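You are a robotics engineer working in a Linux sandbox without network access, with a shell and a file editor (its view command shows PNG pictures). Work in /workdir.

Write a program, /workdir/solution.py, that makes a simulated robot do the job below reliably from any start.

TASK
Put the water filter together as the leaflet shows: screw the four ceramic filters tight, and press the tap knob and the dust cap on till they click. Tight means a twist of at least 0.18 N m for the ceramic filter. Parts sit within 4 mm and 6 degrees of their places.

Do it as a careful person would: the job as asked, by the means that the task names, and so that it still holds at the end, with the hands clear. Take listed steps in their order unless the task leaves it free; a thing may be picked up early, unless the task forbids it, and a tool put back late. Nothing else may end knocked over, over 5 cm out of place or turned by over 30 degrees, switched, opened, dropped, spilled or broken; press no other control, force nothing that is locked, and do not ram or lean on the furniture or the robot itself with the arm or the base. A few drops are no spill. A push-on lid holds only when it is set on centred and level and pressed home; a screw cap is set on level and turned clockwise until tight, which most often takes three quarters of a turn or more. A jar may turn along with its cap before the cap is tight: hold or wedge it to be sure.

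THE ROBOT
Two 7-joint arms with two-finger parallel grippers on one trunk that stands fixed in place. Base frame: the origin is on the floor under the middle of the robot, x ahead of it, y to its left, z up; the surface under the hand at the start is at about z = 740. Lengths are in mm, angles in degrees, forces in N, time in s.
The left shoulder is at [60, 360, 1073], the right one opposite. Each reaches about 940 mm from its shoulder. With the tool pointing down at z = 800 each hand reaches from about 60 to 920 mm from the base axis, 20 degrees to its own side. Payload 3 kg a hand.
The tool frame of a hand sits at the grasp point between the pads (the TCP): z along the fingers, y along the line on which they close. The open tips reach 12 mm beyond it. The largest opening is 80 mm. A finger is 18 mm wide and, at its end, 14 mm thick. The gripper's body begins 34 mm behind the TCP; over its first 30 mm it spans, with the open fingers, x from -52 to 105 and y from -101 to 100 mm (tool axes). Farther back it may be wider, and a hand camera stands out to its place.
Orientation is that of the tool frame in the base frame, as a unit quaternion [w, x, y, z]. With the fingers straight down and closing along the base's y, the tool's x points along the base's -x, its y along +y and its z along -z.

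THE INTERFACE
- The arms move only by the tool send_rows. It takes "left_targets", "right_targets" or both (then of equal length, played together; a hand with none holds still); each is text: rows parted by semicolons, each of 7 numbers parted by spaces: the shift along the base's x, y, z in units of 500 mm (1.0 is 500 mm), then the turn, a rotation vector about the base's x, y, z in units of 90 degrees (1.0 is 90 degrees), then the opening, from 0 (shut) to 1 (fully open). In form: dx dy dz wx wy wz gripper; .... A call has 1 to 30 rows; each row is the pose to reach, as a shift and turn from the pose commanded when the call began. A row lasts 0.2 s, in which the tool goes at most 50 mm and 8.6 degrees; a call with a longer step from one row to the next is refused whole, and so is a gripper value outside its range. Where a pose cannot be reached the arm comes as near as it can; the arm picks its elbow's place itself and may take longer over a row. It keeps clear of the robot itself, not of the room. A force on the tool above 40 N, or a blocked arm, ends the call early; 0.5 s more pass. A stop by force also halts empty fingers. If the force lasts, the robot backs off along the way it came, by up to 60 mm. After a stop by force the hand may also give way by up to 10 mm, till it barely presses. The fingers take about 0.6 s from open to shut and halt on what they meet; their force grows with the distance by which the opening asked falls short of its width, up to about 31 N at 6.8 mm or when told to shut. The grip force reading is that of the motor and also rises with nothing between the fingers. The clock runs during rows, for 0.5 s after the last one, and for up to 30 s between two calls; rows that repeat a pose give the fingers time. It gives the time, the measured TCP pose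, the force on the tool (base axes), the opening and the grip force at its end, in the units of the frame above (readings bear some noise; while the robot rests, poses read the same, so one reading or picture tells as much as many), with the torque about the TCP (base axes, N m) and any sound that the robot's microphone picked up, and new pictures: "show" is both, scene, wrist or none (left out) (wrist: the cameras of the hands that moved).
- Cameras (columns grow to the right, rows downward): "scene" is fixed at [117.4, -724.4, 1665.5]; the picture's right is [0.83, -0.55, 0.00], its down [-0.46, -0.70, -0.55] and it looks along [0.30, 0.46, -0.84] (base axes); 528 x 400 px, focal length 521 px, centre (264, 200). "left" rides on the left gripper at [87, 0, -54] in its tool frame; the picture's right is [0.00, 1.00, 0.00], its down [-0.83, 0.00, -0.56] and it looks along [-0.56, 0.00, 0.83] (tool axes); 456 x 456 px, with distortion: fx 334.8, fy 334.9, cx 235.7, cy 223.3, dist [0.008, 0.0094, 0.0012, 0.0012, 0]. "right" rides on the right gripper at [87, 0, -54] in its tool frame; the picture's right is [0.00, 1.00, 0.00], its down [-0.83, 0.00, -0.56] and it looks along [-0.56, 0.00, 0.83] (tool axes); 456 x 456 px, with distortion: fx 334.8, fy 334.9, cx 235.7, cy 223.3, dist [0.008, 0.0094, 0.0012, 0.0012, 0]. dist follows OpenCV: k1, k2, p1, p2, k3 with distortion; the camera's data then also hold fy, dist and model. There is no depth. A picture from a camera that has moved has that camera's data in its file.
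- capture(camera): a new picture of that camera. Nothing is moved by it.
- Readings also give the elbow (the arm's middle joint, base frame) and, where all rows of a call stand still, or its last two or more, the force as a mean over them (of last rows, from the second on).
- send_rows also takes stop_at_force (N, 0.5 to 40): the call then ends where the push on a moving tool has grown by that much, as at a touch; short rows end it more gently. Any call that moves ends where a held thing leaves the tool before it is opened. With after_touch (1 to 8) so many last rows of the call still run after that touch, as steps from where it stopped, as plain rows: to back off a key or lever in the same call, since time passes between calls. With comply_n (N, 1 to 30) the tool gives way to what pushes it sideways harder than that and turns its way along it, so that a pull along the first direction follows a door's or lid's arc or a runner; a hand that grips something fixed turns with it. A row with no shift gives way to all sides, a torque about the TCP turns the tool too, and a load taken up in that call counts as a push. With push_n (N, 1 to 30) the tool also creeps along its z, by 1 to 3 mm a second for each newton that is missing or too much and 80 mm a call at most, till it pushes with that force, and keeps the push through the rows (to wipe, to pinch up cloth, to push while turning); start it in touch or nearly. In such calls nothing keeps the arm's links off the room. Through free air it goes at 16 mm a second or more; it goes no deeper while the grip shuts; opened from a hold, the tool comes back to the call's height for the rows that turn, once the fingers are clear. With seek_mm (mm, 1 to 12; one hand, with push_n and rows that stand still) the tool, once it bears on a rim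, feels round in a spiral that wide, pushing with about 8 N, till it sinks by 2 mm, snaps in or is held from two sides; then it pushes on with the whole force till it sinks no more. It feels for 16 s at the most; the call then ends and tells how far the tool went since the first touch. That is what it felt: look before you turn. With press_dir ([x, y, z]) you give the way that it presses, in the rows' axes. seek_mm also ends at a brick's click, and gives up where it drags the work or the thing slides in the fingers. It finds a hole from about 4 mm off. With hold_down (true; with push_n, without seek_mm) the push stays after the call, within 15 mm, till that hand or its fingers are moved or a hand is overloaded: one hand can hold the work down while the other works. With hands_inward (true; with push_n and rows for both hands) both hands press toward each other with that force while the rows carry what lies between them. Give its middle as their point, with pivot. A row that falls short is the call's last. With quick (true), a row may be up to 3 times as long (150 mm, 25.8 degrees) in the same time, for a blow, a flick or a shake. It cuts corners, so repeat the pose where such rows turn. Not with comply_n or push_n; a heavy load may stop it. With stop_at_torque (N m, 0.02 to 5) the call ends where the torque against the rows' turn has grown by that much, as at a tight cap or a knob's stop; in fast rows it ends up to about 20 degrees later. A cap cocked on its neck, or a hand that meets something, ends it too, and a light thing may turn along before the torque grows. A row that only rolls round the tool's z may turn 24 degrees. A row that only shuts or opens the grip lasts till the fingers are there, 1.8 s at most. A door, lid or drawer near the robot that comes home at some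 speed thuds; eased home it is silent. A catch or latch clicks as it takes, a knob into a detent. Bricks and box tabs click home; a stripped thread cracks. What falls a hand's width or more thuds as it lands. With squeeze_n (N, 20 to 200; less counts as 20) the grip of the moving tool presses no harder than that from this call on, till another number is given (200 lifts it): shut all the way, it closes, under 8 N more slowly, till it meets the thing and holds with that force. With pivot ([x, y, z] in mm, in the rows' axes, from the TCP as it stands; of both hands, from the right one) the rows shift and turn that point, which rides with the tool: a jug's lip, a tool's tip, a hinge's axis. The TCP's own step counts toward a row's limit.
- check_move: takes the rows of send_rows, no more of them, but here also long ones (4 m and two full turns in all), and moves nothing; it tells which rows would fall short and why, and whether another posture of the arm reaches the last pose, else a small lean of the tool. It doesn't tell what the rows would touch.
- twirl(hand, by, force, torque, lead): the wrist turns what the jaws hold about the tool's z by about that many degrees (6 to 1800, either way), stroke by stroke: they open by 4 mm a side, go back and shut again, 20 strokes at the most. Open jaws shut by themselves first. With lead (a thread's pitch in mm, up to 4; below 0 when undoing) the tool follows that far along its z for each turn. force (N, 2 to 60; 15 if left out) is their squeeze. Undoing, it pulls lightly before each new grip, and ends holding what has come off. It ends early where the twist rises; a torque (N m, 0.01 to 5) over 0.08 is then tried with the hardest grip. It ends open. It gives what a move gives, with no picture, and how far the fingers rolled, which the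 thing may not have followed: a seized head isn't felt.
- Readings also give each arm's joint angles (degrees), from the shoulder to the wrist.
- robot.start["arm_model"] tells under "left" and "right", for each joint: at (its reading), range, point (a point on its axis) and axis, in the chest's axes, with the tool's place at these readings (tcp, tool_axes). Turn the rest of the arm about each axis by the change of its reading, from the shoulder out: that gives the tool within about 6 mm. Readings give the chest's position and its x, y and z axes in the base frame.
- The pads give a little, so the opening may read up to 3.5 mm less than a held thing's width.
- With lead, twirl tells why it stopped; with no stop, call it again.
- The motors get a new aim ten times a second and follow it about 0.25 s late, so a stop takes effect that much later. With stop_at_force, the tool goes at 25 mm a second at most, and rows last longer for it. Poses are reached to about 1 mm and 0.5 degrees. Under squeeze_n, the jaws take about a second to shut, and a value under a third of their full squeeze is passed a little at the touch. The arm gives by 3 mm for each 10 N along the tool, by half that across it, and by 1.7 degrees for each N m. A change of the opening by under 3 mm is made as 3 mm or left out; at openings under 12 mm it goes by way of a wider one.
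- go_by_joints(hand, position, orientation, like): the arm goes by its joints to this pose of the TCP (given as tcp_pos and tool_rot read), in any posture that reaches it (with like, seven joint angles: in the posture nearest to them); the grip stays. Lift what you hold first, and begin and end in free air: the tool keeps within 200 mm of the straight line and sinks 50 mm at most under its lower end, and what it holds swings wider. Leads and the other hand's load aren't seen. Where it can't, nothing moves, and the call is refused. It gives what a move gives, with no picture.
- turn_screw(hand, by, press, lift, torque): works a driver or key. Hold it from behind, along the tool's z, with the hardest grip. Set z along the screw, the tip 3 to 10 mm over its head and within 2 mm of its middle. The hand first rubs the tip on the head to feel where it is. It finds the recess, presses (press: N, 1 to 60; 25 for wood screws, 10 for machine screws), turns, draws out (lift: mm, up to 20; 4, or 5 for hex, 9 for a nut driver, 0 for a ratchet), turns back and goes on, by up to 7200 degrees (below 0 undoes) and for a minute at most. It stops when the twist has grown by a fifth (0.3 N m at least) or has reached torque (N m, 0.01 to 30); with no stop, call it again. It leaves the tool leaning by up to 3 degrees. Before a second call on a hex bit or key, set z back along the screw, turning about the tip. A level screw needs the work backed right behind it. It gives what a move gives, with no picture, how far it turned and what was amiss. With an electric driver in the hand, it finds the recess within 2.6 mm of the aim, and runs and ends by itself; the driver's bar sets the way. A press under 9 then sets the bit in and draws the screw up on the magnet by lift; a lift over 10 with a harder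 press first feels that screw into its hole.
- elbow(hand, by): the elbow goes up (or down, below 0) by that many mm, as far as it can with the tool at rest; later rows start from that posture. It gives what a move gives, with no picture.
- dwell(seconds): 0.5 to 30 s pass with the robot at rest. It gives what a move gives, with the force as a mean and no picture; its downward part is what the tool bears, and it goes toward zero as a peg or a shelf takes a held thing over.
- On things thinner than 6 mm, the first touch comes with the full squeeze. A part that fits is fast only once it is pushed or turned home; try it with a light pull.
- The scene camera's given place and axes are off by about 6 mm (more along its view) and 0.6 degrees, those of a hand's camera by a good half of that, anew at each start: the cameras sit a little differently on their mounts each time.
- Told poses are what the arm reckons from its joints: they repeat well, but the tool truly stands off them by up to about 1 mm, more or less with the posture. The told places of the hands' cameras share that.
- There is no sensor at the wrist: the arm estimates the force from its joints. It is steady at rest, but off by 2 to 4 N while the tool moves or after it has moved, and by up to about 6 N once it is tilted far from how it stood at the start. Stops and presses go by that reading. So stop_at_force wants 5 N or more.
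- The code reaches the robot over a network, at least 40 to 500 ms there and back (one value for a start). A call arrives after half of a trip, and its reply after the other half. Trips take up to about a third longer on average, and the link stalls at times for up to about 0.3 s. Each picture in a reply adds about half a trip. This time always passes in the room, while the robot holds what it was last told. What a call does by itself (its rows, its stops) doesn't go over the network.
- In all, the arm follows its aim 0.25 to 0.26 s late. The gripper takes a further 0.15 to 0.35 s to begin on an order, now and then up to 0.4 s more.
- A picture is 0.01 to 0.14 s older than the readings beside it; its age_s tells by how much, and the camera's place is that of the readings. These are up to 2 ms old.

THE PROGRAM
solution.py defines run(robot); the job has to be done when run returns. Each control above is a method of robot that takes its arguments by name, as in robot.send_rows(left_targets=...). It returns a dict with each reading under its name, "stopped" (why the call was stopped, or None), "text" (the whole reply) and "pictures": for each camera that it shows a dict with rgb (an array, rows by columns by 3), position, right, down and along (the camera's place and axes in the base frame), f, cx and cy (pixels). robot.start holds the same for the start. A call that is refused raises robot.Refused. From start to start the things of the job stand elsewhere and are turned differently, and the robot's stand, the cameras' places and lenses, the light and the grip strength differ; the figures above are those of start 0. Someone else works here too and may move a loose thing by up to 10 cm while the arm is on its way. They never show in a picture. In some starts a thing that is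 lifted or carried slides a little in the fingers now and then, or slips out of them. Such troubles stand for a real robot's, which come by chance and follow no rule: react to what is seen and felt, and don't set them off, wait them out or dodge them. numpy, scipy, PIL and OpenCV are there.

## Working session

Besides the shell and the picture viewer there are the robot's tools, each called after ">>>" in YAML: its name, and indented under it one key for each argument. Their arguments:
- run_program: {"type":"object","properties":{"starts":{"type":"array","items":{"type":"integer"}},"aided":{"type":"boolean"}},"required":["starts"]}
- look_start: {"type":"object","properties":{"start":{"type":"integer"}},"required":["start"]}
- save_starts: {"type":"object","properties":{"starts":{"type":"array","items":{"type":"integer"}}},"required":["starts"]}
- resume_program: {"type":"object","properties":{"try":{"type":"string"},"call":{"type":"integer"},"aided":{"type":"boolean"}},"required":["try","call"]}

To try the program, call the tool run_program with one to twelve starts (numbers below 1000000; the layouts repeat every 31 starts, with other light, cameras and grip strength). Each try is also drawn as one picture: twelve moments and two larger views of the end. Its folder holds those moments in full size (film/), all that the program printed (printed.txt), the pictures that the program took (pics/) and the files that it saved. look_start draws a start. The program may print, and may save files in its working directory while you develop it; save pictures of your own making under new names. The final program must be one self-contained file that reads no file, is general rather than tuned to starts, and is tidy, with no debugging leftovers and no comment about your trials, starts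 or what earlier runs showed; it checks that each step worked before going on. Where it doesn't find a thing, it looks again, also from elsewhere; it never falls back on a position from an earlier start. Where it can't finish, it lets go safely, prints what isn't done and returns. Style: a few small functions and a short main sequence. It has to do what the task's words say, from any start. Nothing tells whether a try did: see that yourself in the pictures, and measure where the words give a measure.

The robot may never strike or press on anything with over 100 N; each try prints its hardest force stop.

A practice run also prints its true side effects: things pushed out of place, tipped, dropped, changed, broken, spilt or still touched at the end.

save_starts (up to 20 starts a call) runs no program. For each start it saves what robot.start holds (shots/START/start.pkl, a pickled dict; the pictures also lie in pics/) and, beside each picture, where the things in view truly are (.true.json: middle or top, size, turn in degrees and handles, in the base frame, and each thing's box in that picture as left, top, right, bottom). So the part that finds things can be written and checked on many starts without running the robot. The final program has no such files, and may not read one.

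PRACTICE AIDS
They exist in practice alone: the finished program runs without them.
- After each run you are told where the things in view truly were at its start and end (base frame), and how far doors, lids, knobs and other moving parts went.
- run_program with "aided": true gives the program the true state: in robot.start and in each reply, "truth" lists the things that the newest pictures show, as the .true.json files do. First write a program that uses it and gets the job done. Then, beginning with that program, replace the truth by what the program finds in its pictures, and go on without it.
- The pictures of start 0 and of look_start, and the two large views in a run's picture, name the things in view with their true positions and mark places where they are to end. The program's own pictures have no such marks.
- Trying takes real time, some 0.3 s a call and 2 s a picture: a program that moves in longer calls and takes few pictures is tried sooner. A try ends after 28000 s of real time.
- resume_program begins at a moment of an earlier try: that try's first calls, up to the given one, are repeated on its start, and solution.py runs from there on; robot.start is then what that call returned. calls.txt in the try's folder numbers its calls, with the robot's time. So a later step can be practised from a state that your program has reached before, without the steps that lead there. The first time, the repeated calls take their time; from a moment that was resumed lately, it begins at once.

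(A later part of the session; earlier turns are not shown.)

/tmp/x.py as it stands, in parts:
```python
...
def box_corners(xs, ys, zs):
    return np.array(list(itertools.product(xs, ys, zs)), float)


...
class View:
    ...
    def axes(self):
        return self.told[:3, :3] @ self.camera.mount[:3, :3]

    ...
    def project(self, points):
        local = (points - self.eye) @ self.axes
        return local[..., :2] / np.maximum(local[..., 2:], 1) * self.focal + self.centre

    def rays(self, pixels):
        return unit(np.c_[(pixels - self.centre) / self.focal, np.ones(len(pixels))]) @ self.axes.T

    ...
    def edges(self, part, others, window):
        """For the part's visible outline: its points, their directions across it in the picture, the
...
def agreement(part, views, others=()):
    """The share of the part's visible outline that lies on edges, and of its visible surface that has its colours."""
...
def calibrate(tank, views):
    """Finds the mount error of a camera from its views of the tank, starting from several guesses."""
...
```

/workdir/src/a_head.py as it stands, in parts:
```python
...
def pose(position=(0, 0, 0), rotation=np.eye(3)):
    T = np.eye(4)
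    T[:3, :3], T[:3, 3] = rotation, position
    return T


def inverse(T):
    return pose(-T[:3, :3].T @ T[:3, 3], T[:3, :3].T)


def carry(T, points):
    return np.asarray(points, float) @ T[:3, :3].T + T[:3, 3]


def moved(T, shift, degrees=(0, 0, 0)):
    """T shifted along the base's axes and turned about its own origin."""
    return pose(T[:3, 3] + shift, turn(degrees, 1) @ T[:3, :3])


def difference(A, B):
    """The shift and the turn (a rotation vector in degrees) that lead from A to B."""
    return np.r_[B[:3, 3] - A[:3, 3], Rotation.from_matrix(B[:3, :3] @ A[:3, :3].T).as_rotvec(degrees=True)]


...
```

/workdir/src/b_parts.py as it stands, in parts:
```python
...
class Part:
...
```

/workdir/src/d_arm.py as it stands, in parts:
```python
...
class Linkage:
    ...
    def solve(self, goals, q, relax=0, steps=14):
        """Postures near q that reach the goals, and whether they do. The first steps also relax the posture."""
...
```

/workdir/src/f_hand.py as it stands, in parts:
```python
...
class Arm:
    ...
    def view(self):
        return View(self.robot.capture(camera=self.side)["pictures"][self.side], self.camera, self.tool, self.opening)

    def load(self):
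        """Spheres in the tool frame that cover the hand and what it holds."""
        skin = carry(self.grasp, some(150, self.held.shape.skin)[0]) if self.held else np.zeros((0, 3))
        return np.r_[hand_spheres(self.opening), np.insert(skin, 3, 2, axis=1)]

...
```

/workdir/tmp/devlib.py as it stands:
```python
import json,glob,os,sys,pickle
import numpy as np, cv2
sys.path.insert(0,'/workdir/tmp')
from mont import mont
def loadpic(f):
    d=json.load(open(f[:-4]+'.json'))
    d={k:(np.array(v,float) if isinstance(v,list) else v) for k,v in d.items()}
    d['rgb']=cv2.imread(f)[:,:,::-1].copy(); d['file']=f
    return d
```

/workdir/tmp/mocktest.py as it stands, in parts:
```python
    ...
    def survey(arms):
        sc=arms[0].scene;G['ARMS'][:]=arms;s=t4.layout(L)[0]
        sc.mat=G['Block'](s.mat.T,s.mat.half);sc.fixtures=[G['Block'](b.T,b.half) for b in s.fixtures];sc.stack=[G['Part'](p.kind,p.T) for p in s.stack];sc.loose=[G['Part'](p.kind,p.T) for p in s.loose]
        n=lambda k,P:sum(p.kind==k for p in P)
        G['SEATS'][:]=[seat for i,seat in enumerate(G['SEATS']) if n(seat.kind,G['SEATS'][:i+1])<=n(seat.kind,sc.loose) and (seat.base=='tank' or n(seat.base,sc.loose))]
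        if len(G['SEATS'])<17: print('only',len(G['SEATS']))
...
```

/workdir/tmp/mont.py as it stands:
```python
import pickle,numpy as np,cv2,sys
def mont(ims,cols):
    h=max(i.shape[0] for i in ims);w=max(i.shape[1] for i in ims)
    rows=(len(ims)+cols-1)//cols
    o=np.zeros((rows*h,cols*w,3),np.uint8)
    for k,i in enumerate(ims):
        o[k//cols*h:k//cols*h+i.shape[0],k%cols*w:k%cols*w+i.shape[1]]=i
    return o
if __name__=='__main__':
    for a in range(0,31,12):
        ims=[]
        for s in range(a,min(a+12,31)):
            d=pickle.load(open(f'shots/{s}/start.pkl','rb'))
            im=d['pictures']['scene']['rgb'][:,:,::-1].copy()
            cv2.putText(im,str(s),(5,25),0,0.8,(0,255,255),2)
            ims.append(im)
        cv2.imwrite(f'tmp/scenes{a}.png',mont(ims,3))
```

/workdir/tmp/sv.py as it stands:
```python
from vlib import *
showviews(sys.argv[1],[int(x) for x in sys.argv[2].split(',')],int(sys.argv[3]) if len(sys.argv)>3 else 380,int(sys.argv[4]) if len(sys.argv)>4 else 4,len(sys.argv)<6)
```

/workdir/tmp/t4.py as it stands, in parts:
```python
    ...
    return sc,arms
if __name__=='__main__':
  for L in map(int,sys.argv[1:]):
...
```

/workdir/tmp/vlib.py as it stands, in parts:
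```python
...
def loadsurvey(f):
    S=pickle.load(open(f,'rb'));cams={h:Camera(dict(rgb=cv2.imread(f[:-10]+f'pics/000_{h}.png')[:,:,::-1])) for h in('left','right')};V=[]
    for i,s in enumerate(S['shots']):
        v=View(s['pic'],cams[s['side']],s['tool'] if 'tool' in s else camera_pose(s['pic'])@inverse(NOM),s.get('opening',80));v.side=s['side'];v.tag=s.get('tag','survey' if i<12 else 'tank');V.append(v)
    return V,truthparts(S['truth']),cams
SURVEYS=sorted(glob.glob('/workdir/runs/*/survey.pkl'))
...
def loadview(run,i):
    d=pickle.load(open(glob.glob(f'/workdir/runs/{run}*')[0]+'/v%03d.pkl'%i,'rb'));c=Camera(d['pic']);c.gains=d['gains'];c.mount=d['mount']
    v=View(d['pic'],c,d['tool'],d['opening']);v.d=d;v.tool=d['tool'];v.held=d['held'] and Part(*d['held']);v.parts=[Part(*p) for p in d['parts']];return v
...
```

View /workdir/tmp/a.png

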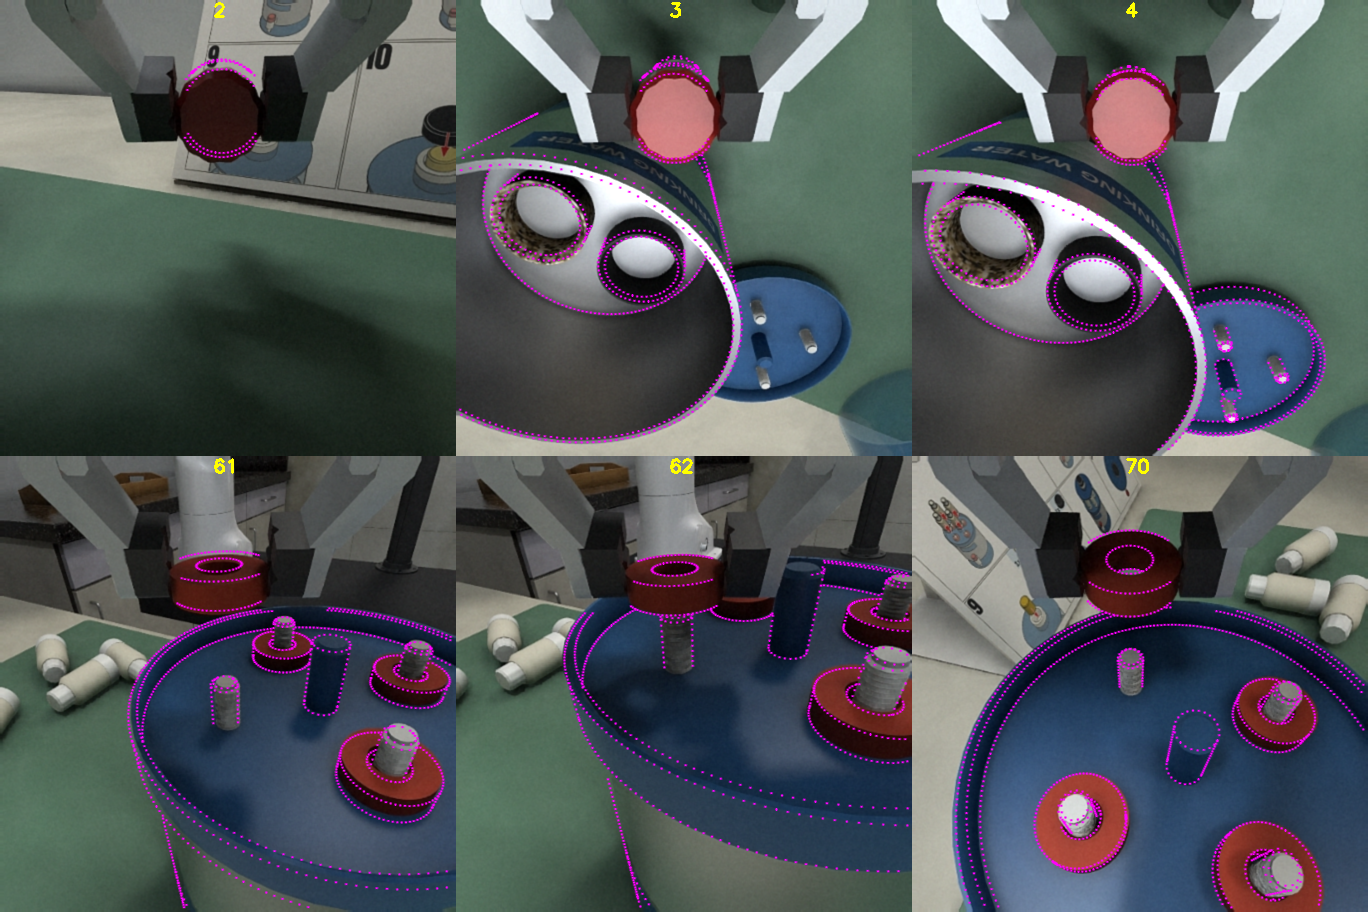

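```bash
cd /workdir; export OMP_NUM_THREADS=1 OPENBLAS_NUM_THREADS=1; cat > tmp/u1.py <<'E'
from vlib import *
for i in (0,1,5,6,12,13,14,15,16,67,68):
    v=loadview('016',i)
    print(i,v.d['side'],v.tool[:3,3].round(1),difference(pose(),v.camera.mount).round(2),v.focal,v.centre)
    for t in v.d['truth']:
        if np.linalg.norm(np.array(t['centre'])-v.tool[:3,3])<130: print('    ',{k:t[k] for k in t if k not in('box',)})
E
python3 tmp/u1.py | cut -c1-260
```

```text
0 left [ 602.4 -184.8  848.7] [ 0.01  1.41  2.51 -0.65  0.13  0.01] [334.8 334.9] [235.7 223.3]
     {'name': 'red tap knob', 'centre': [653.0, -167.0, 762.0], 'size': [26.0, 26.0, 34.0], 'yaw': 25.0, 'tilt': 90, 'foot_top_z': [749.0, 775.0]}
1 left [ 628.5 -176.3  794.7] [ 0.01  1.41  2.51 -0.65  0.13  0.01] [334.8 334.9] [235.7 223.3]
     {'name': 'red tap knob', 'centre': [653.0, -167.0, 762.0], 'size': [26.0, 26.0, 34.0], 'yaw': 25.0, 'tilt': 90, 'foot_top_z': [749.0, 775.0]}
     {'name': 'ceramic filter', 'centre': [611.0, -302.0, 767.0], 'size': [38.0, 37.0, 80.0], 'yaw': 123.0, 'tilt': 90, 'foot_top_z': [749.0, 786.0]}
5 right [ 434.5 -480.4  900.6] [-0.69  2.13 -4.53  0.24  0.   -0.07] [334.8 334.9] [235.7 223.3]
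     {'name': 'beige cartridge', 'centre': [415.0, -475.0, 780.0], 'size': [40.0, 40.0, 80.0], 'yaw': -58.0, 'tilt': 0, 'foot_top_z': [740.0, 820.0]}
6 right [ 423.1 -477.8  842.1] [-0.69  2.13 -4.53  0.24  0.   -0.07] [334.8 334.9] [235.7 223.3]
     {'name': 'beige cartridge', 'centre': [415.0, -475.0, 780.0], 'size': [40.0, 40.0, 80.0], 'yaw': -58.0, 'tilt': 0, 'foot_top_z': [740.0, 820.0]}
12 left [416.6  42.7 911.6] [ 0.01  1.41  2.51 -0.65  0.13  0.01] [334.8 334.9] [235.7 223.3]
     {'name': 'black cartridge', 'centre': [416.0, 42.0, 789.0], 'size': [40.0, 40.0, 80.0], 'yaw': 162.0, 'tilt': 0, 'foot_top_z': [749.0, 829.0]}
     {'name': 'red tap knob', 'centre': [493.0, 20.0, 832.0], 'size': [26.0, 26.0, 34.0], 'yaw': -150.0, 'tilt': 0, 'foot_top_z': [815.0, 849.0]}
13 left [416.4  41.9 852.3] [ 0.01  1.41  2.51 -0.65  0.13  0.01] [334.8 334.9] [235.7 223.3]
     {'name': 'black cartridge', 'centre': [416.0, 42.0, 789.0], 'size': [40.0, 40.0, 80.0], 'yaw': 162.0, 'tilt': 0, 'foot_top_z': [749.0, 829.0]}
     {'name': 'red tap knob', 'centre': [493.0, 20.0, 832.0], 'size': [26.0, 26.0, 34.0], 'yaw': -150.0, 'tilt': 0, 'foot_top_z': [815.0, 849.0]}
14 left [415.3  41.7 866.9] [ 0.01  1.41  2.51 -0.65  0.13  0.01] [334.8 334.9] [235.7 223.3]
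     {'name': 'black cartridge', 'centre': [415.0, 42.0, 834.0], 'size': [40.0, 40.0, 80.0], 'yaw': 162.0, 'tilt': 1, 'foot_top_z': [793.0, 874.0]}
     {'name': 'red tap knob', 'centre': [493.0, 20.0, 832.0], 'size': [26.0, 26.0, 34.0], 'yaw': -150.0, 'tilt': 0, 'foot_top_z': [815.0, 849.0]}
15 left [592.   52.1 978.6] [ 0.01  1.41  2.51 -0.65  0.13  0.01] [334.8 334.9] [235.7 223.3]
     {'name': 'black cartridge', 'centre': [592.0, 52.0, 942.0], 'size': [40.0, 40.0, 80.0], 'yaw': 176.0, 'tilt': 0, 'foot_top_z': [901.0, 982.0]}
16 left [587.4  53.5 895.3] [ 0.01  1.41  2.51 -0.65  0.13  0.01] [334.8 334.9] [235.7 223.3]
     {'name': 'steel filter tank', 'centre': [573.0, 20.0, 819.0], 'size': [152.0, 187.0, 140.0], 'yaw': -90.0, 'tilt': 0, 'foot_top_z': [749.0, 889.0]}
     {'name': 'black cartridge', 'centre': [589.0, 52.0, 858.0], 'size': [40.0, 40.0, 80.0], 'yaw': 176.0, 'tilt': 4, 'foot_top_z': [817.0, 900.0]}
     {'name': 'beige cartridge', 'centre': [589.0, -12.0, 839.0], 'size': [40.0, 40.0, 80.0], 'yaw': -9.0, 'tilt': 0, 'foot_top_z': [799.0, 879.0]}
     {'name': 'red tap knob', 'centre': [493.0, 20.0, 832.0], 'size': [26.0, 26.0, 34.0], 'yaw': -150.0, 'tilt': 0, 'foot_top_z': [815.0, 849.0]}
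67 left [583.5 209.  853. ] [ 0.01  1.41  2.51 -0.65  0.13  0.01] [334.8 334.9] [235.7 223.3]
     {'name': 'red rubber washer', 'centre': [582.0, 210.0, 753.0], 'size': [30.0, 29.0, 8.0], 'yaw': 76.0, 'tilt': 0, 'foot_top_z': [749.0, 757.0]}
68 left [580.6 211.3 792.4] [ 0.01  1.41  2.51 -0.65  0.13  0.01] [334.8 334.9] [235.7 223.3]
     {'name': 'red rubber washer', 'centre': [582.0, 210.0, 753.0], 'size': [30.0, 29.0, 8.0], 'yaw': 76.0, 'tilt': 0, 'foot_top_z': [749.0, 757.0]}
```

```bash
cd /workdir; export OMP_NUM_THREADS=1 OPENBLAS_NUM_THREADS=1; python3 tmp/sv.py 016 12,13,14,15,16,17 456 3
```

```text
(no output)
```

View /workdir/tmp/a.png

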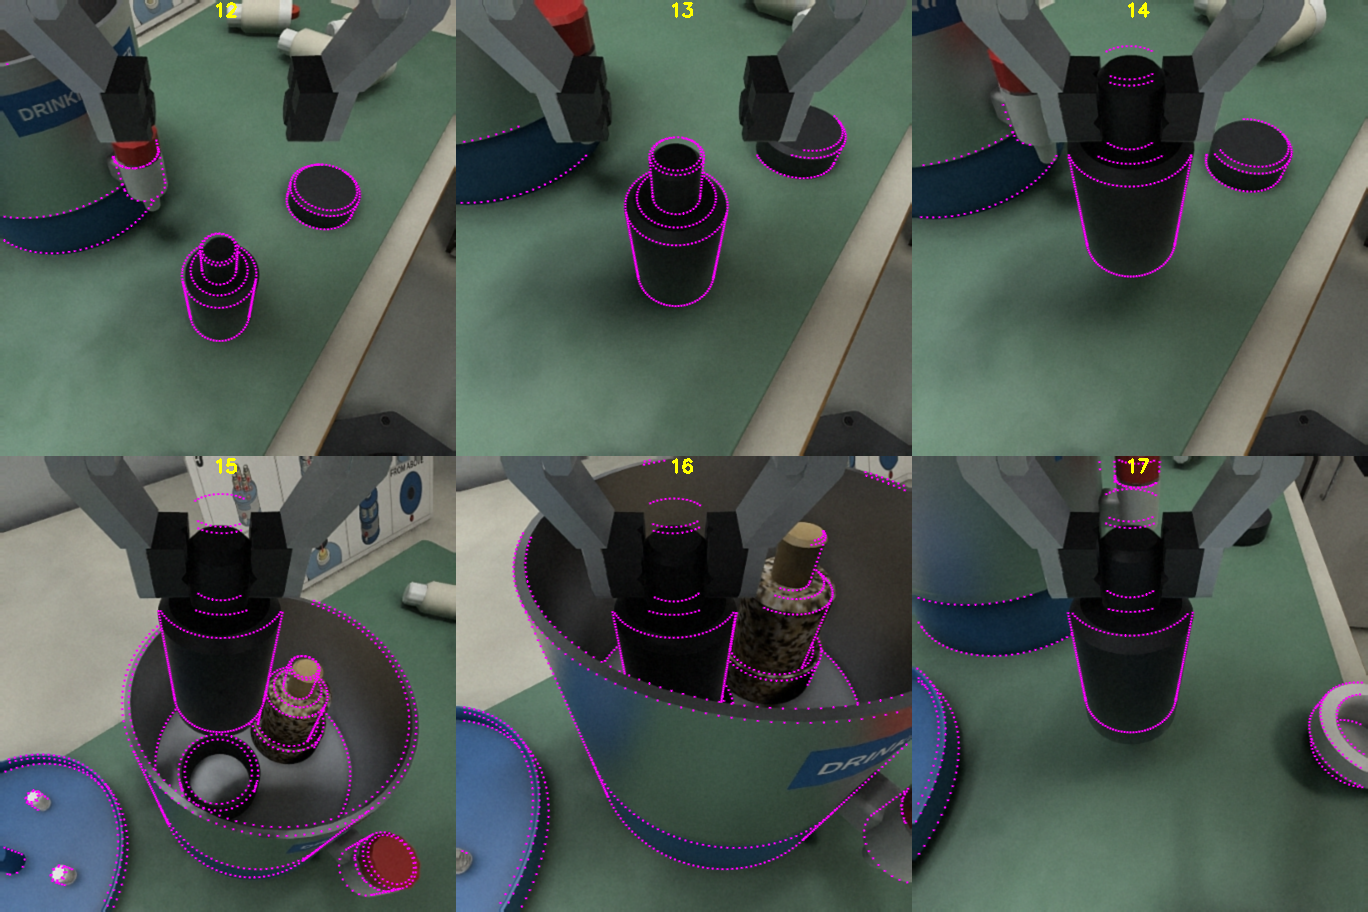

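```bash
cd /workdir; export OMP_NUM_THREADS=1 OPENBLAS_NUM_THREADS=1; cat > tmp/ba.py <<'E'
from vlib import *
def ba(groups,cam,windows=(5,4,3,2,2,1.5,1.5),ffree=0.02,zs=0.3,verbose=True):
    # groups: list of (part, views, others)
    views={id(v):v for g in groups for v in g[1]}.values()
    for v in views:
        v.camera=cam
        if not hasattr(v,'f0'): v.f0=v.focal.copy()
    m=np.r_[difference(pose(),cam.mount),0];st=np.zeros((len(groups),6));T0=[g[0].T.copy() for g in groups]
    sl=np.r_[3,3,8,.4,.4,.4,ffree,np.tile([5,5,zs,.1,.1,3],len(groups))];N=len(sl)
    for w in windows:
        R,O,W=[],[],[]
        for gi,(part,vs,others) in enumerate(groups):
            for v in vs:
                p,a,o,wt,s=v.edges(part,others,w)
                if not len(p): continue
                local,pull=(p-v.eye)@v.axes,a*v.focal
                df=(pull*local[:,:2]).sum(1)/local[:,2]
                pull=np.c_[pull,-(pull*local[:,:2]).sum(1)/local[:,2]]/local[:,2:]
                inw=pull@v.axes.T
                J=np.zeros((len(p),N));J[:,:3]=-pull;J[:,3:6]=-np.radians(np.cross(local,pull));J[:,6]=df
                J[:,7+6*gi:10+6*gi]=inw;J[:,10+6*gi:13+6*gi]=np.radians(np.cross(p-part.T[:3,3],inw))
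                R.append(J);O.append(o);W.append(wt*s)
        J,o,wt=np.concatenate(R),np.concatenate(O),np.concatenate(W);x=np.r_[m,st.ravel()];ch=np.zeros(N)
        for width in(1,.6,.4,.3,.3):
            tr=.6*wt/max(1,w/3)**2/(1+((J@ch-o)/(width*w))**2)**2
            H=J.T*tr@J+np.diag(sl**-2.);ch=np.linalg.solve(H,J.T@(tr*o)-x/sl**2)
        m=m+ch[:7];st=st+ch[7:].reshape(-1,6);cam.mount=moved(pose(),m[:3],m[3:6])
        for v in views: v.focal=v.f0*(1+m[6])
        for g,T,s in zip(groups,T0,st): g[0].T=moved(T,s[:3],s[3:])
    if verbose: print('mount',m[:6].round(2),'f%%',(100*m[6]).round(2),'sd',np.sqrt(np.diag(np.linalg.inv(H)))[:7].round(3),'agree',np.round([agreement(*g)[0] for g in groups],2))
    return m,st
if __name__=='__main__':
    for f in SURVEYS:
        V,P,cams=loadsurvey(f);print(f,len(V))
        for side in('left','right'):
            vs=[v for v in V if v.side==side];tank=[p for p in P if p.kind=='tank'][0];tank=Part('tank',tank.T)
            close=[v for v in vs if v.tag=='tank']
            if len(close)<3: continue
            calibrate(tank,close);print(' ',side,'tank only',difference(pose(),cams[side].mount).round(2))
            G=[(tank,vs,[])]+[(Part(p.kind,p.T),vs,[q for q in P if q is not p]) for p in P if p.kind in('plate','lid','cup','cap','washer','black') and p.tilt==0]
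            m0=cams[side].mount
            for ff in(1e-5,.02):
                cams[side].mount=m0;print('   ',end='');ba(G,cams[side],ffree=ff)
E
time python3 tmp/ba.py | cut -c1-200
```

```text
/workdir/runs/006_start30/survey.pkl 18
  left tank only [ 2.65 -0.94 -3.53 -0.24  0.16 -0.01]
   mount [ 3.59 -0.86 -3.7  -0.22 -0.07  0.43] f%% 0.0 sd [0.17  0.223 0.167 0.039 0.031 0.02  0.   ] agree [0.7  0.78 0.76 0.   0.79 0.81 0.78 0.66 0.66]
   mount [ 3.61 -0.8  -4.1  -0.22 -0.07  0.43] f%% 0.11 sd [0.171 0.231 0.51  0.039 0.031 0.02  0.002] agree [0.7  0.78 0.76 0.   0.79 0.81 0.78 0.66 0.66]
  right tank only [-0.39  1.11 -7.74 -0.47  0.2   0.1 ]
   mount [-0.41  1.75 -7.62 -0.3   0.2   0.02] f%% 0.0 sd [0.195 0.254 0.21  0.042 0.036 0.03  0.   ] agree [0.67 0.77 0.51 0.79 0.8  0.81 0.81 0.59 0.63]
   mount [-0.45  1.76 -8.17 -0.3   0.21  0.01] f%% 0.23 sd [0.198 0.258 0.577 0.041 0.037 0.03  0.002] agree [0.68 0.78 0.5  0.78 0.8  0.81 0.8  0.59 0.64]
/workdir/runs/007_start33/survey.pkl 18
  left tank only [-1.09 -1.59  7.82 -0.17  0.17  0.12]
   mount [-0.88 -1.3   7.63 -0.12  0.12  0.17] f%% 0.0 sd [0.182 0.223 0.181 0.04  0.036 0.023 0.   ] agree [0.73 0.81 0.74 0.78 0.   0.   0.74 0.74]
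   mount [-0.9  -1.13  6.85 -0.11  0.13  0.18] f%% 0.25 sd [0.184 0.232 0.511 0.039 0.036 0.023 0.002] agree [0.73 0.8  0.75 0.78 0.   0.   0.74 0.75]
  right tank only [ 0.1   0.25  8.15 -0.03  0.15  0.07]
   mount [0.15 0.5  7.85 0.   0.13 0.02] f%% -0.0 sd [0.175 0.224 0.2   0.038 0.035 0.031 0.   ] agree [0.72 0.77 0.65 0.81 0.79 0.76 0.71 0.76]
   mount [0.18 0.6  7.81 0.02 0.12 0.02] f%% -0.03 sd [0.177 0.234 0.519 0.038 0.035 0.031 0.002] agree [0.72 0.78 0.66 0.83 0.79 0.77 0.72 0.75]
/workdir/runs/007_start35/survey.pkl 18
  left tank only [-1.06 -1.    4.82  0.03 -0.07  0.01]
   mount [-0.68 -0.67  4.42  0.07 -0.16 -0.  ] f%% -0.0 sd [0.179 0.197 0.175 0.034 0.036 0.019 0.   ] agree [0.71 0.83 0.84 0.86 0.8  0.5  0.   0.86 0.71]
   mount [-0.67 -0.55  4.12  0.08 -0.16 -0.  ] f%% 0.06 sd [0.181 0.214 0.531 0.035 0.036 0.019 0.002] agree [0.71 0.83 0.84 0.85 0.8  0.47 0.   0.87 0.71]
  right tank only [-0.01  0.11  5.08 -0.25 -0.2  -0.1 ]
   mount [-0.32  0.61  5.08 -0.12 -0.12 -0.26] f%% 0.0 sd [0.168 0.198 0.173 0.035 0.033 0.024 0.   ] agree [0.72 0.84 0.89 0.66 0.62 0.77 0.83 0.87 0.62]
   mount [-0.35  0.62  4.75 -0.12 -0.11 -0.27] f%% 0.13 sd [0.17  0.219 0.508 0.037 0.033 0.024 0.002] agree [0.72 0.85 0.89 0.66 0.62 0.78 0.83 0.87 0.62]
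/workdir/runs/007_start37/survey.pkl 18
  left tank only [-0.62  0.26  7.18 -0.01  0.11  0.08]
   mount [-0.17  1.33  6.04  0.17  0.    0.04] f%% -0.0 sd [0.18  0.213 0.18  0.037 0.034 0.019 0.   ] agree [0.65 0.79 0.8  0.73 0.66 0.   0.71 0.72 0.74]
   mount [-0.37  1.1   7.5   0.11  0.05  0.05] f%% -0.64 sd [0.179 0.227 0.554 0.037 0.034 0.019 0.002] agree [0.66 0.81 0.79 0.84 0.67 0.   0.72 0.74 0.74]
  right tank only [ 0.09  2.36 -6.79 -0.36  0.02  0.01]
   mount [-0.1   2.93 -7.01 -0.24  0.07 -0.27] f%% -0.0 sd [0.217 0.229 0.202 0.039 0.042 0.032 0.   ] agree [0.68 0.76 0.61 0.76 0.78 0.75 0.8  0.67 0.67]
   mount [-0.12  2.99 -7.23 -0.23  0.08 -0.27] f%% 0.06 sd [0.22  0.264 0.641 0.042 0.043 0.032 0.002] agree [0.68 0.76 0.61 0.76 0.78 0.75 0.81 0.67 0.67]
/workdir/runs/007_start40/survey.pkl 18
  left tank only [-1.47 -2.43  3.13 -0.37  0.1   0.08]
   mount [-1.59 -2.14  3.67 -0.25  0.11 -0.05] f%% 0.0 sd [0.18  0.194 0.168 0.031 0.034 0.018 0.   ] agree [0.7  0.79 0.82 0.84 0.86 0.86 0.84 0.73 0.  ]
   mount [-1.51 -2.06  2.19 -0.25  0.1  -0.05] f%% 0.52 sd [0.176 0.206 0.523 0.032 0.033 0.018 0.002] agree [0.71 0.79 0.83 0.85 0.87 0.86 0.84 0.73 0.  ]
  right tank only [-1.32 -1.35 -0.95 -0.13 -0.08 -0.01]
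   mount [-1.48 -0.52 -1.31  0.05 -0.03 -0.01] f%% 0.0 sd [0.192 0.22  0.181 0.038 0.037 0.026 0.   ] agree [0.71 0.7  0.65 0.87 0.87 0.89 0.83 0.75 0.7 ]
   mount [-1.46 -0.4  -1.73  0.07 -0.04 -0.02] f%% 0.13 sd [0.192 0.237 0.558 0.039 0.037 0.027 0.002] agree [0.71 0.7  0.65 0.87 0.87 0.89 0.83 0.75 0.69]
/workdir/runs/007_start46/survey.pkl 18
  left tank only [ 2.08  1.73  1.04 -0.2   0.39  0.1 ]
   mount [ 4.03  1.49 -0.42 -0.17  0.14  0.07] f%% 0.0 sd [0.187 0.211 0.172 0.034 0.035 0.018 0.   ] agree [0.73 0.79 0.82 0.83 0.   0.5  0.75 0.77]
   mount [ 4.05  1.72 -1.47 -0.14  0.14  0.07] f%% 0.33 sd [0.189 0.229 0.535 0.036 0.035 0.018 0.002] agree [0.73 0.79 0.82 0.83 0.   0.49 0.75 0.77]
  right tank only [ 0.7  -0.91 -0.32 -0.07  0.06  0.01]
   mount [ 0.93 -0.61 -0.41  0.01  0.    0.14] f%% 0.0 sd [0.191 0.223 0.183 0.039 0.038 0.023 0.   ] agree [0.7  0.75 0.6  0.81 0.85 0.87 0.74 0.77]
   mount [ 0.94 -0.57 -0.57  0.01 -0.    0.14] f%% 0.06 sd [0.194 0.24  0.54  0.041 0.039 0.023 0.002] agree [0.71 0.76 0.61 0.81 0.86 0.87 0.74 0.77]
/workdir/runs/007_start54/survey.pkl 18
  left tank only [-0.74 -2.01 -1.12 -0.21  0.22  0.12]
   mount [-0.28 -1.39 -1.16 -0.04  0.11  0.34] f%% 0.0 sd [0.184 0.221 0.172 0.04  0.035 0.022 0.   ] agree [0.73 0.88 0.77 0.8  0.85 0.87 0.85]
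   mount [-0.28 -1.36 -1.23 -0.03  0.11  0.34] f%% 0.03 sd [0.189 0.246 0.556 0.043 0.036 0.022 0.002] agree [0.73 0.88 0.77 0.8  0.85 0.87 0.86]
  right tank only [ 0.1  -0.61 -3.11 -0.12  0.05  0.01]
   mount [ 0.56  0.05 -3.2   0.05 -0.05  0.33] f%% -0.0 sd [0.187 0.215 0.202 0.034 0.036 0.029 0.   ] agree [0.71 0.8  0.54 0.79 0.85 0.85 0.8 ]
   mount [ 0.67 -0.3  -2.38 -0.01 -0.08  0.33] f%% -0.28 sd [0.192 0.222 0.534 0.035 0.037 0.03  0.002] agree [0.71 0.8  0.59 0.8  0.85 0.85 0.79]
/workdir/runs/008_start61/survey.pkl 0
/workdir/runs/009_start31/survey.pkl 20
  left tank only [-3.39 -0.69  0.93 -0.18  0.4   0.04]
   mount [-3.75 -0.53  1.21 -0.11  0.49  0.1 ] f%% 0.0 sd [0.131 0.16  0.151 0.03  0.026 0.024 0.   ] agree [0.66 0.8  0.   0.78 0.74 0.   0.71 0.77 0.62 0.62]
   mount [-3.73 -0.58  1.12 -0.12  0.49  0.11] f%% 0.06 sd [0.139 0.167 0.386 0.03  0.028 0.024 0.001] agree [0.67 0.8  0.   0.78 0.74 0.   0.71 0.77 0.62 0.64]
  right tank only [ 1.92 -1.26 -3.9  -0.16  0.14 -0.29]
   mount [ 1.97 -1.01 -4.33 -0.14  0.14 -0.07] f%% -0.0 sd [0.135 0.164 0.16  0.03  0.026 0.027 0.   ] agree [0.69 0.11 0.72 0.8  0.82 0.81 0.74 0.78 0.58 0.67]
   mount [ 2.02 -0.96 -4.27 -0.14  0.13 -0.07] f%% -0.08 sd [0.142 0.176 0.404 0.031 0.028 0.027 0.001] agree [0.69 0.1  0.73 0.8  0.82 0.82 0.76 0.8  0.57 0.67]
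/workdir/runs/009_start33/survey.pkl 20
  left tank only [-1.22 -1.72  7.75 -0.23  0.2   0.05]
   mount [-0.97 -1.27  7.64 -0.12  0.13  0.16] f%% 0.0 sd [0.126 0.161 0.149 0.03  0.025 0.022 0.   ] agree [0.72 0.82 0.78 0.78 0.   0.   0.75 0.77]
   mount [-0.89 -1.28  7.19 -0.13  0.12  0.16] f%% 0.18 sd [0.142 0.161 0.362 0.03  0.029 0.022 0.001] agree [0.73 0.82 0.78 0.78 0.   0.   0.76 0.76]
  right tank only [ 0.18 -0.12  8.9  -0.03  0.13  0.13]
   mount [0.31 0.15 8.61 0.01 0.09 0.04] f%% -0.0 sd [0.133 0.191 0.17  0.037 0.027 0.033 0.   ] agree [0.71 0.8  0.57 0.8  0.77 0.79 0.69 0.77]
   mount [0.33 0.27 8.55 0.03 0.09 0.05] f%% -0.03 sd [0.142 0.195 0.386 0.037 0.03  0.033 0.001] agree [0.71 0.8  0.57 0.82 0.78 0.79 0.7  0.77]
/workdir/runs/009_start34/survey.pkl 20
  left tank only [-0.34  2.24  1.49 -0.58  0.18  0.02]
   mount [-0.64  2.69  1.46 -0.46  0.26  0.05] f%% 0.0 sd [0.127 0.152 0.135 0.028 0.024 0.02  0.   ] agree [0.73 0.87 0.86 0.46 0.   0.7  0.8  0.75]
   mount [-0.61  2.72  1.27 -0.46  0.26  0.05] f%% 0.06 sd [0.136 0.156 0.36  0.028 0.027 0.02  0.001] agree [0.74 0.87 0.86 0.46 0.   0.7  0.8  0.76]
  right tank only [-0.88  1.76 -4.51  0.2   0.01 -0.04]
   mount [-1.17  2.01 -4.53  0.27  0.08 -0.27] f%% -0.0 sd [0.155 0.202 0.183 0.036 0.031 0.035 0.   ] agree [0.72 0.79 0.58 0.77 0.86 0.82 0.69 0.79]
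   mount [-1.14  2.   -4.04  0.27  0.07 -0.26] f%% -0.19 sd [0.16  0.202 0.415 0.036 0.032 0.035 0.001] agree [0.72 0.79 0.59 0.78 0.87 0.83 0.7  0.79]
/workdir/runs/009_start35/survey.pkl 20
  left tank only [-0.98 -0.83  4.04 -0.   -0.13 -0.06]
   mount [-1.07 -0.57  4.09  0.07 -0.1  -0.03] f%% 0.0 sd [0.129 0.147 0.146 0.027 0.026 0.021 0.   ] agree [0.73 0.86 0.83 0.84 0.84 0.   0.   0.82 0.71]
   mount [-1.05 -0.56  3.83  0.07 -0.11 -0.02] f%% 0.1 sd [0.134 0.155 0.37  0.027 0.027 0.021 0.001] agree [0.73 0.87 0.82 0.84 0.84 0.   0.   0.84 0.72]
  right tank only [-0.45 -0.44  6.16 -0.31 -0.1  -0.21]
   mount [-0.19  0.06  5.84 -0.2  -0.17 -0.24] f%% -0.0 sd [0.138 0.164 0.142 0.03  0.028 0.026 0.   ] agree [0.72 0.83 0.85 0.79 0.57 0.79 0.83 0.84 0.63]
   mount [-0.15  0.11  6.12 -0.19 -0.18 -0.24] f%% -0.13 sd [0.141 0.165 0.352 0.03  0.029 0.025 0.001] agree [0.71 0.85 0.87 0.79 0.57 0.78 0.82 0.86 0.63]
/workdir/runs/009_start37/survey.pkl 20
  left tank only [-0.33  0.09  6.98 -0.02  0.06 -0.06]
   mount [-0.14  1.28  6.34  0.24  0.01  0.05] f%% -0.0 sd [0.131 0.151 0.136 0.027 0.025 0.02  0.   ] agree [0.71 0.71 0.73 0.8  0.   0.   0.79 0.71 0.71]
   mount [-0.11  1.33  6.21  0.24 -0.    0.05] f%% 0.04 sd [0.135 0.162 0.37  0.029 0.026 0.02  0.001] agree [0.71 0.72 0.73 0.8  0.   0.   0.8  0.72 0.71]
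  right tank only [-0.01  1.41 -6.34 -0.5   0.   -0.2 ]
   mount [-0.36  2.08 -6.68 -0.36  0.1  -0.25] f%% 0.0 sd [0.157 0.18  0.152 0.032 0.03  0.028 0.   ] agree [0.72 0.81 0.61 0.79 0.79 0.84 0.84 0.66 0.74]
   mount [-0.4   2.18 -7.   -0.35  0.1  -0.25] f%% 0.1 sd [0.166 0.189 0.427 0.033 0.032 0.027 0.001] agree [0.72 0.81 0.62 0.79 0.79 0.83 0.84 0.66 0.74]
/workdir/runs/009_start39/survey.pkl 12
/workdir/runs/009_start40/survey.pkl 20
  left tank only [-1.44 -2.75  4.   -0.34  0.07  0.05]
   mount [-1.76 -2.85  4.04 -0.36  0.14 -0.02] f%% 0.0 sd [0.13  0.151 0.137 0.028 0.025 0.02  0.   ] agree [0.72 0.83 0.85 0.86 0.82 0.84 0.78 0.76 0.  ]
   mount [-1.67 -2.7   2.93 -0.34  0.12 -0.03] f%% 0.4 sd [0.133 0.154 0.348 0.027 0.026 0.02  0.001] agree [0.72 0.84 0.85 0.86 0.83 0.85 0.77 0.76 0.  ]
  right tank only [-1.4  -1.47 -0.12 -0.02 -0.03  0.02]
   mount [-1.41 -1.01 -0.73  0.04 -0.03  0.08] f%% -0.0 sd [0.145 0.174 0.151 0.031 0.028 0.026 0.   ] agree [0.73 0.84 0.58 0.84 0.85 0.83 0.81 0.72 0.73]
   mount [-1.29 -0.98 -0.22  0.04 -0.05  0.07] f%% -0.23 sd [0.147 0.177 0.405 0.031 0.029 0.025 0.001] agree [0.72 0.85 0.59 0.86 0.88 0.86 0.84 0.73 0.73]
/workdir/runs/009_start61/survey.pkl 20
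  left tank only [-0.07  0.09  0.13 -0.31  0.19  0.1 ]
   mount [-0.11  0.73 -0.48 -0.18  0.2   0.08] f%% -0.0 sd [0.132 0.163 0.145 0.028 0.025 0.019 0.   ] agree [0.7  0.83 0.82 0.   0.81 0.86 0.78 0.72 0.71]
   mount [-0.13  0.8  -0.31 -0.17  0.2   0.08] f%% -0.09 sd [0.136 0.162 0.378 0.027 0.026 0.019 0.001] agree [0.7  0.82 0.82 0.   0.81 0.86 0.79 0.73 0.71]
  right tank only [ 2.68  0.62  2.61 -0.54  0.23 -0.1 ]
   mount [ 3.3   1.09  2.44 -0.43  0.08  0.33] f%% -0.0 sd [0.148 0.207 0.18  0.036 0.03  0.031 0.   ] agree [0.66 0.76 0.45 0.76 0.79 0.81 0.78 0.61 0.71]
   mount [ 3.28  1.11  2.33 -0.43  0.09  0.33] f%% 0.04 sd [0.159 0.208 0.444 0.036 0.033 0.031 0.002] agree [0.66 0.76 0.54 0.76 0.79 0.81 0.78 0.61 0.71]
real	2m48.994s
user	2m49.096s
sys	0m0.656s
```

```bash
cd /workdir; export OMP_NUM_THREADS=1 OPENBLAS_NUM_THREADS=1; cat > tmp/u2.py <<'E'
from vlib import *
V,P,cams=loadsurvey('/workdir/runs/009_start34/survey.pkl')
cams['left'].mount=moved(pose(),[-0.64,2.69,1.46],[-0.46,0.26,0.05])
vs=[v for v in V if v.side=='left']
S=pickle.load(open('/workdir/runs/009_start34/survey.pkl','rb'));sh=[s for s in S['shots'] if s['side']=='left']
print([s['opening'] for s in sh])
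med=np.median([v.image for v in vs],0)
ims=[]
for im in (med,vs[1].image):
    im=np.clip(255*(im/255)**.6,0,255).astype(np.uint8)[:,:,::-1]
    z=3;im=cv2.resize(im,None,fx=z,fy=z,interpolation=cv2.INTER_CUBIC)
    v=vs[1];tool=sh[1]['tool']
    for s in(-1,1):
        for p in box_corners((-9,9),(40*s,54*s),(12,-10)):
            u=(v.project(carry(tool,p))+.5)*z-.5;cv2.circle(im,tuple(u.round().astype(int)),2,(255,0,255),-1)
    ims.append(im[::-1,::-1][:520])
cv2.imwrite('tmp/a.png',np.vstack(ims))
print(inverse(tool)@v.told)
E
python3 tmp/u2.py
```

```text
[80.0, 80.0, 80.0, 80.0, 80.0, 80.0, 80.0, 80.0, 80.0, 80.0]
[[-3.01302824e-04 -8.26312232e-01 -5.63212220e-01  8.74382919e+01]
 [ 9.99999287e-01 -8.99681418e-04  7.84988564e-04  2.19824116e-01]
 [-1.15535722e-03 -5.63211582e-01  8.26311914e-01 -5.30060071e+01]
 [ 0.00000000e+00  0.00000000e+00  0.00000000e+00  1.00000000e+00]]
```

View /workdir/tmp/a.png

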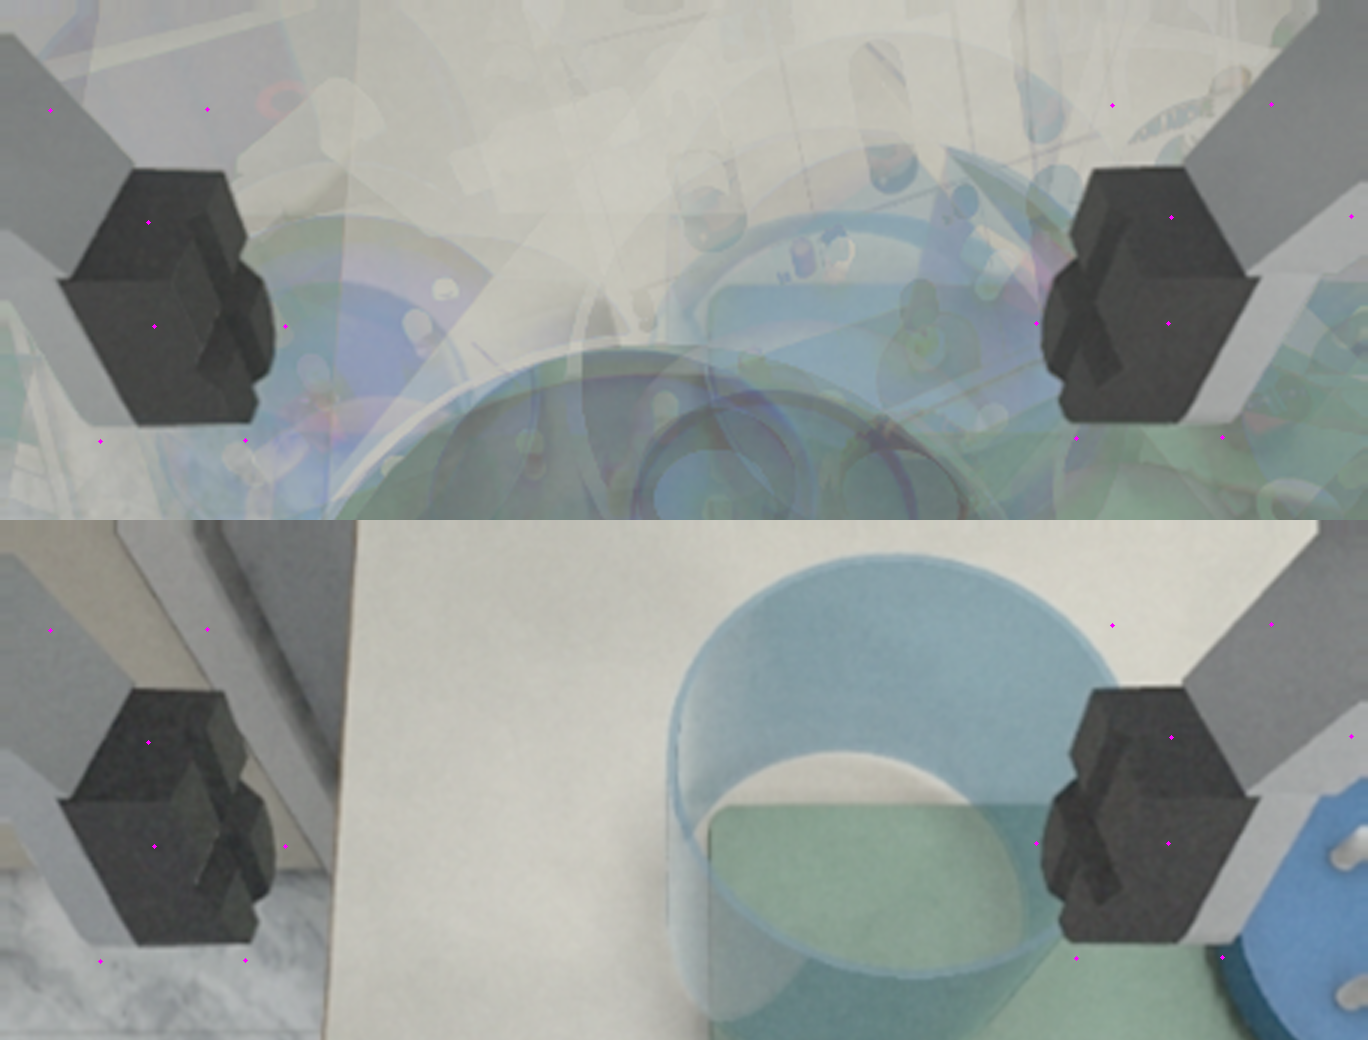

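```bash
cd /workdir; export OMP_NUM_THREADS=1 OPENBLAS_NUM_THREADS=1; cat > tmp/u3.py <<'E'
from ba import *
PADS=np.array([[4,-49,0],[4,49,0]],float)
def pads(views,tool):
    brightness=np.percentile([view.image.mean(2) for view in views],75,axis=0)
    rows,columns=np.indices(brightness.shape);found=[]
    for column,row in views[0].project(carry(tool,PADS)):
        near=np.hypot(rows-row,columns-column)<75
        labels=ndimage.label(near&(brightness<1.8*np.percentile(brightness[near],12)))[0]
        pad=ndimage.binary_fill_holes(labels==np.bincount(labels[labels>0]).argmax())
        found.append((columns[pad].mean(),rows[pad].mean(),pad.sum(),np.percentile(brightness[near],12)))
    return np.array(found)
out=[]
for f in SURVEYS:
    V,P,cams=loadsurvey(f)
    S=pickle.load(open(f,'rb'))
    for side in('left','right'):
        vs=[v for v in V if v.side==side];tank=[p for p in P if p.kind=='tank'][0];tank=Part('tank',tank.T)
        close=[v for v in vs if v.tag=='tank']
        if len(close)<3: continue
        s=[s for s in S['shots'] if s['side']==side][0]
        tool=s['tool'] if 'tool' in s else None
        if tool is None: continue
        pd=pads(vs,tool)
        calibrate(tank,close);m1=cams[side].mount
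        G=[(tank,vs,[])]+[(Part(p.kind,p.T),vs,[q for q in P if q is not p]) for p in P if p.kind in('plate','lid','cup','cap','washer','black') and p.tilt==0]
        ba(G,cams[side],ffree=1e-5,verbose=False)
        out.append(dict(f=f,side=side,pd=pd,nom=inverse(tool)@vs[0].told,m1=m1,m2=cams[side].mount,focal=vs[0].focal,centre=vs[0].centre))
        print(f[-22:-11],side,pd.round(1).tolist(),(inverse(tool)@vs[0].told)[:3,3].round(2),flush=True)
pickle.dump(out,open('/workdir/tmp/pads.pkl','wb'))
E
time python3 tmp/u3.py | cut -c1-200; cat > tmp/u4.py <<'E'
from vlib import *
D=pickle.load(open('/workdir/tmp/pads.pkl','rb'))
for key in('m1','m2'):
  for side in('left','right'):
    out=[]
    for d in D:
        if d['side']!=side: continue
        C=d['nom']@d[key];rays=np.c_[(d['pd'][:,:2]-d['centre'])/d['focal'],[1,1]]@C[:3,:3].T
        # points with equal z, 96 apart
        r=rays/rays[:,2:];t=96/(r[1,1]-r[0,1]);p=C[:3,3]+t*r
        out.append([*p.mean(0),p[1,0]-p[0,0]])
    out=np.array(out);print(key,side,out.mean(0).round(2),out.std(0).round(2))
    if key=='m2': print(out.round(1))
E
python3 tmp/u4.py
```

```text
009_start31 left [[85.7, 370.2, 4209.0, 38.1], [408.5, 368.6, 4405.0, 35.2]] [ 87.68   0.15 -53.15]
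009_start31 right [[75.0, 362.8, 3854.0, 29.7], [380.2, 362.6, 3730.0, 30.4]] [ 85.8    0.15 -52.45]
009_start33 left [[67.0, 381.6, 5200.0, 31.1], [412.6, 380.7, 5263.0, 28.1]] [ 87.3    0.55 -53.28]
009_start33 right [[58.9, 378.5, 5363.0, 33.1], [409.8, 377.7, 5339.0, 33.0]] [ 85.95   0.15 -52.69]
009_start34 left [[75.0, 355.7, 4411.0, 32.1], [397.0, 355.2, 4386.0, 31.8]] [ 87.08  -0.44 -53.57]
009_start34 right [[86.2, 352.8, 3778.0, 33.3], [391.0, 354.0, 3858.0, 35.2]] [ 85.64   0.23 -52.55]
009_start35 left [[72.8, 373.6, 4753.0, 33.8], [406.8, 374.9, 4794.0, 29.5]] [ 87.11  -0.59 -53.34]
009_start35 right [[66.6, 373.2, 4988.0, 30.1], [407.3, 375.4, 5050.0, 30.9]] [ 85.93   1.18 -52.77]
009_start37 left [[66.6, 370.3, 5066.0, 29.1], [407.3, 370.0, 5072.0, 30.7]] [ 86.47  -0.57 -53.49]
009_start37 right [[86.3, 347.4, 3501.0, 32.4], [385.0, 348.3, 3560.0, 32.5]] [ 8.623e+01  2.000e-02 -5.246e+01]
009_start40 left [[75.1, 377.4, 4677.0, 32.7], [406.6, 377.9, 4777.0, 32.1]] [ 86.35   0.82 -53.29]
009_start40 right [[81.4, 368.9, 4219.0, 35.9], [399.2, 368.8, 4329.0, 35.3]] [ 86.58  -0.89 -52.37]
009_start61 left [[77.5, 360.4, 4214.0, 30.9], [393.7, 359.9, 4155.0, 26.3]] [ 86.34   1.22 -54.  ]
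009_start61 right [[59.9, 363.5, 4601.0, 31.9], [387.4, 361.6, 4326.0, 33.0]] [ 86.75  -0.24 -52.71]
m1 left [-4.9   0.26  5.99  0.13] [0.44 0.6  0.46 0.3 ]
m1 right [-5.58  0.    7.01  0.13] [0.57 0.52 0.36 0.46]
m2 left [-5.07  0.21  5.79 -0.  ] [0.37 0.59 0.21 0.25]
[[-4.7  0.6  5.7  0.4]
 [-4.8  0.8  5.6 -0.2]
 [-5.1 -0.4  5.8 -0. ]
 [-4.6 -0.5  5.7 -0.3]
 [-5.2 -0.5  6.2 -0.1]
 [-5.4  0.7  6.1 -0.2]
 [-5.7  0.8  5.6  0.4]]
m2 right [-5.66  0.02  6.64  0.02] [0.53 0.52 0.36 0.17]
[[-6.6 -0.1  6.8 -0.2]
 [-5.4  0.2  6.4  0.3]
 [-6.2  0.2  7.3  0. ]
 [-5.6  0.9  6.1  0.1]
 [-5.6  0.3  6.9 -0.2]
 [-5.3 -0.9  6.7  0. ]
 [-4.8 -0.4  6.3 -0. ]]
real	0m54.952s
user	0m55.246s
sys	0m0.520s
```

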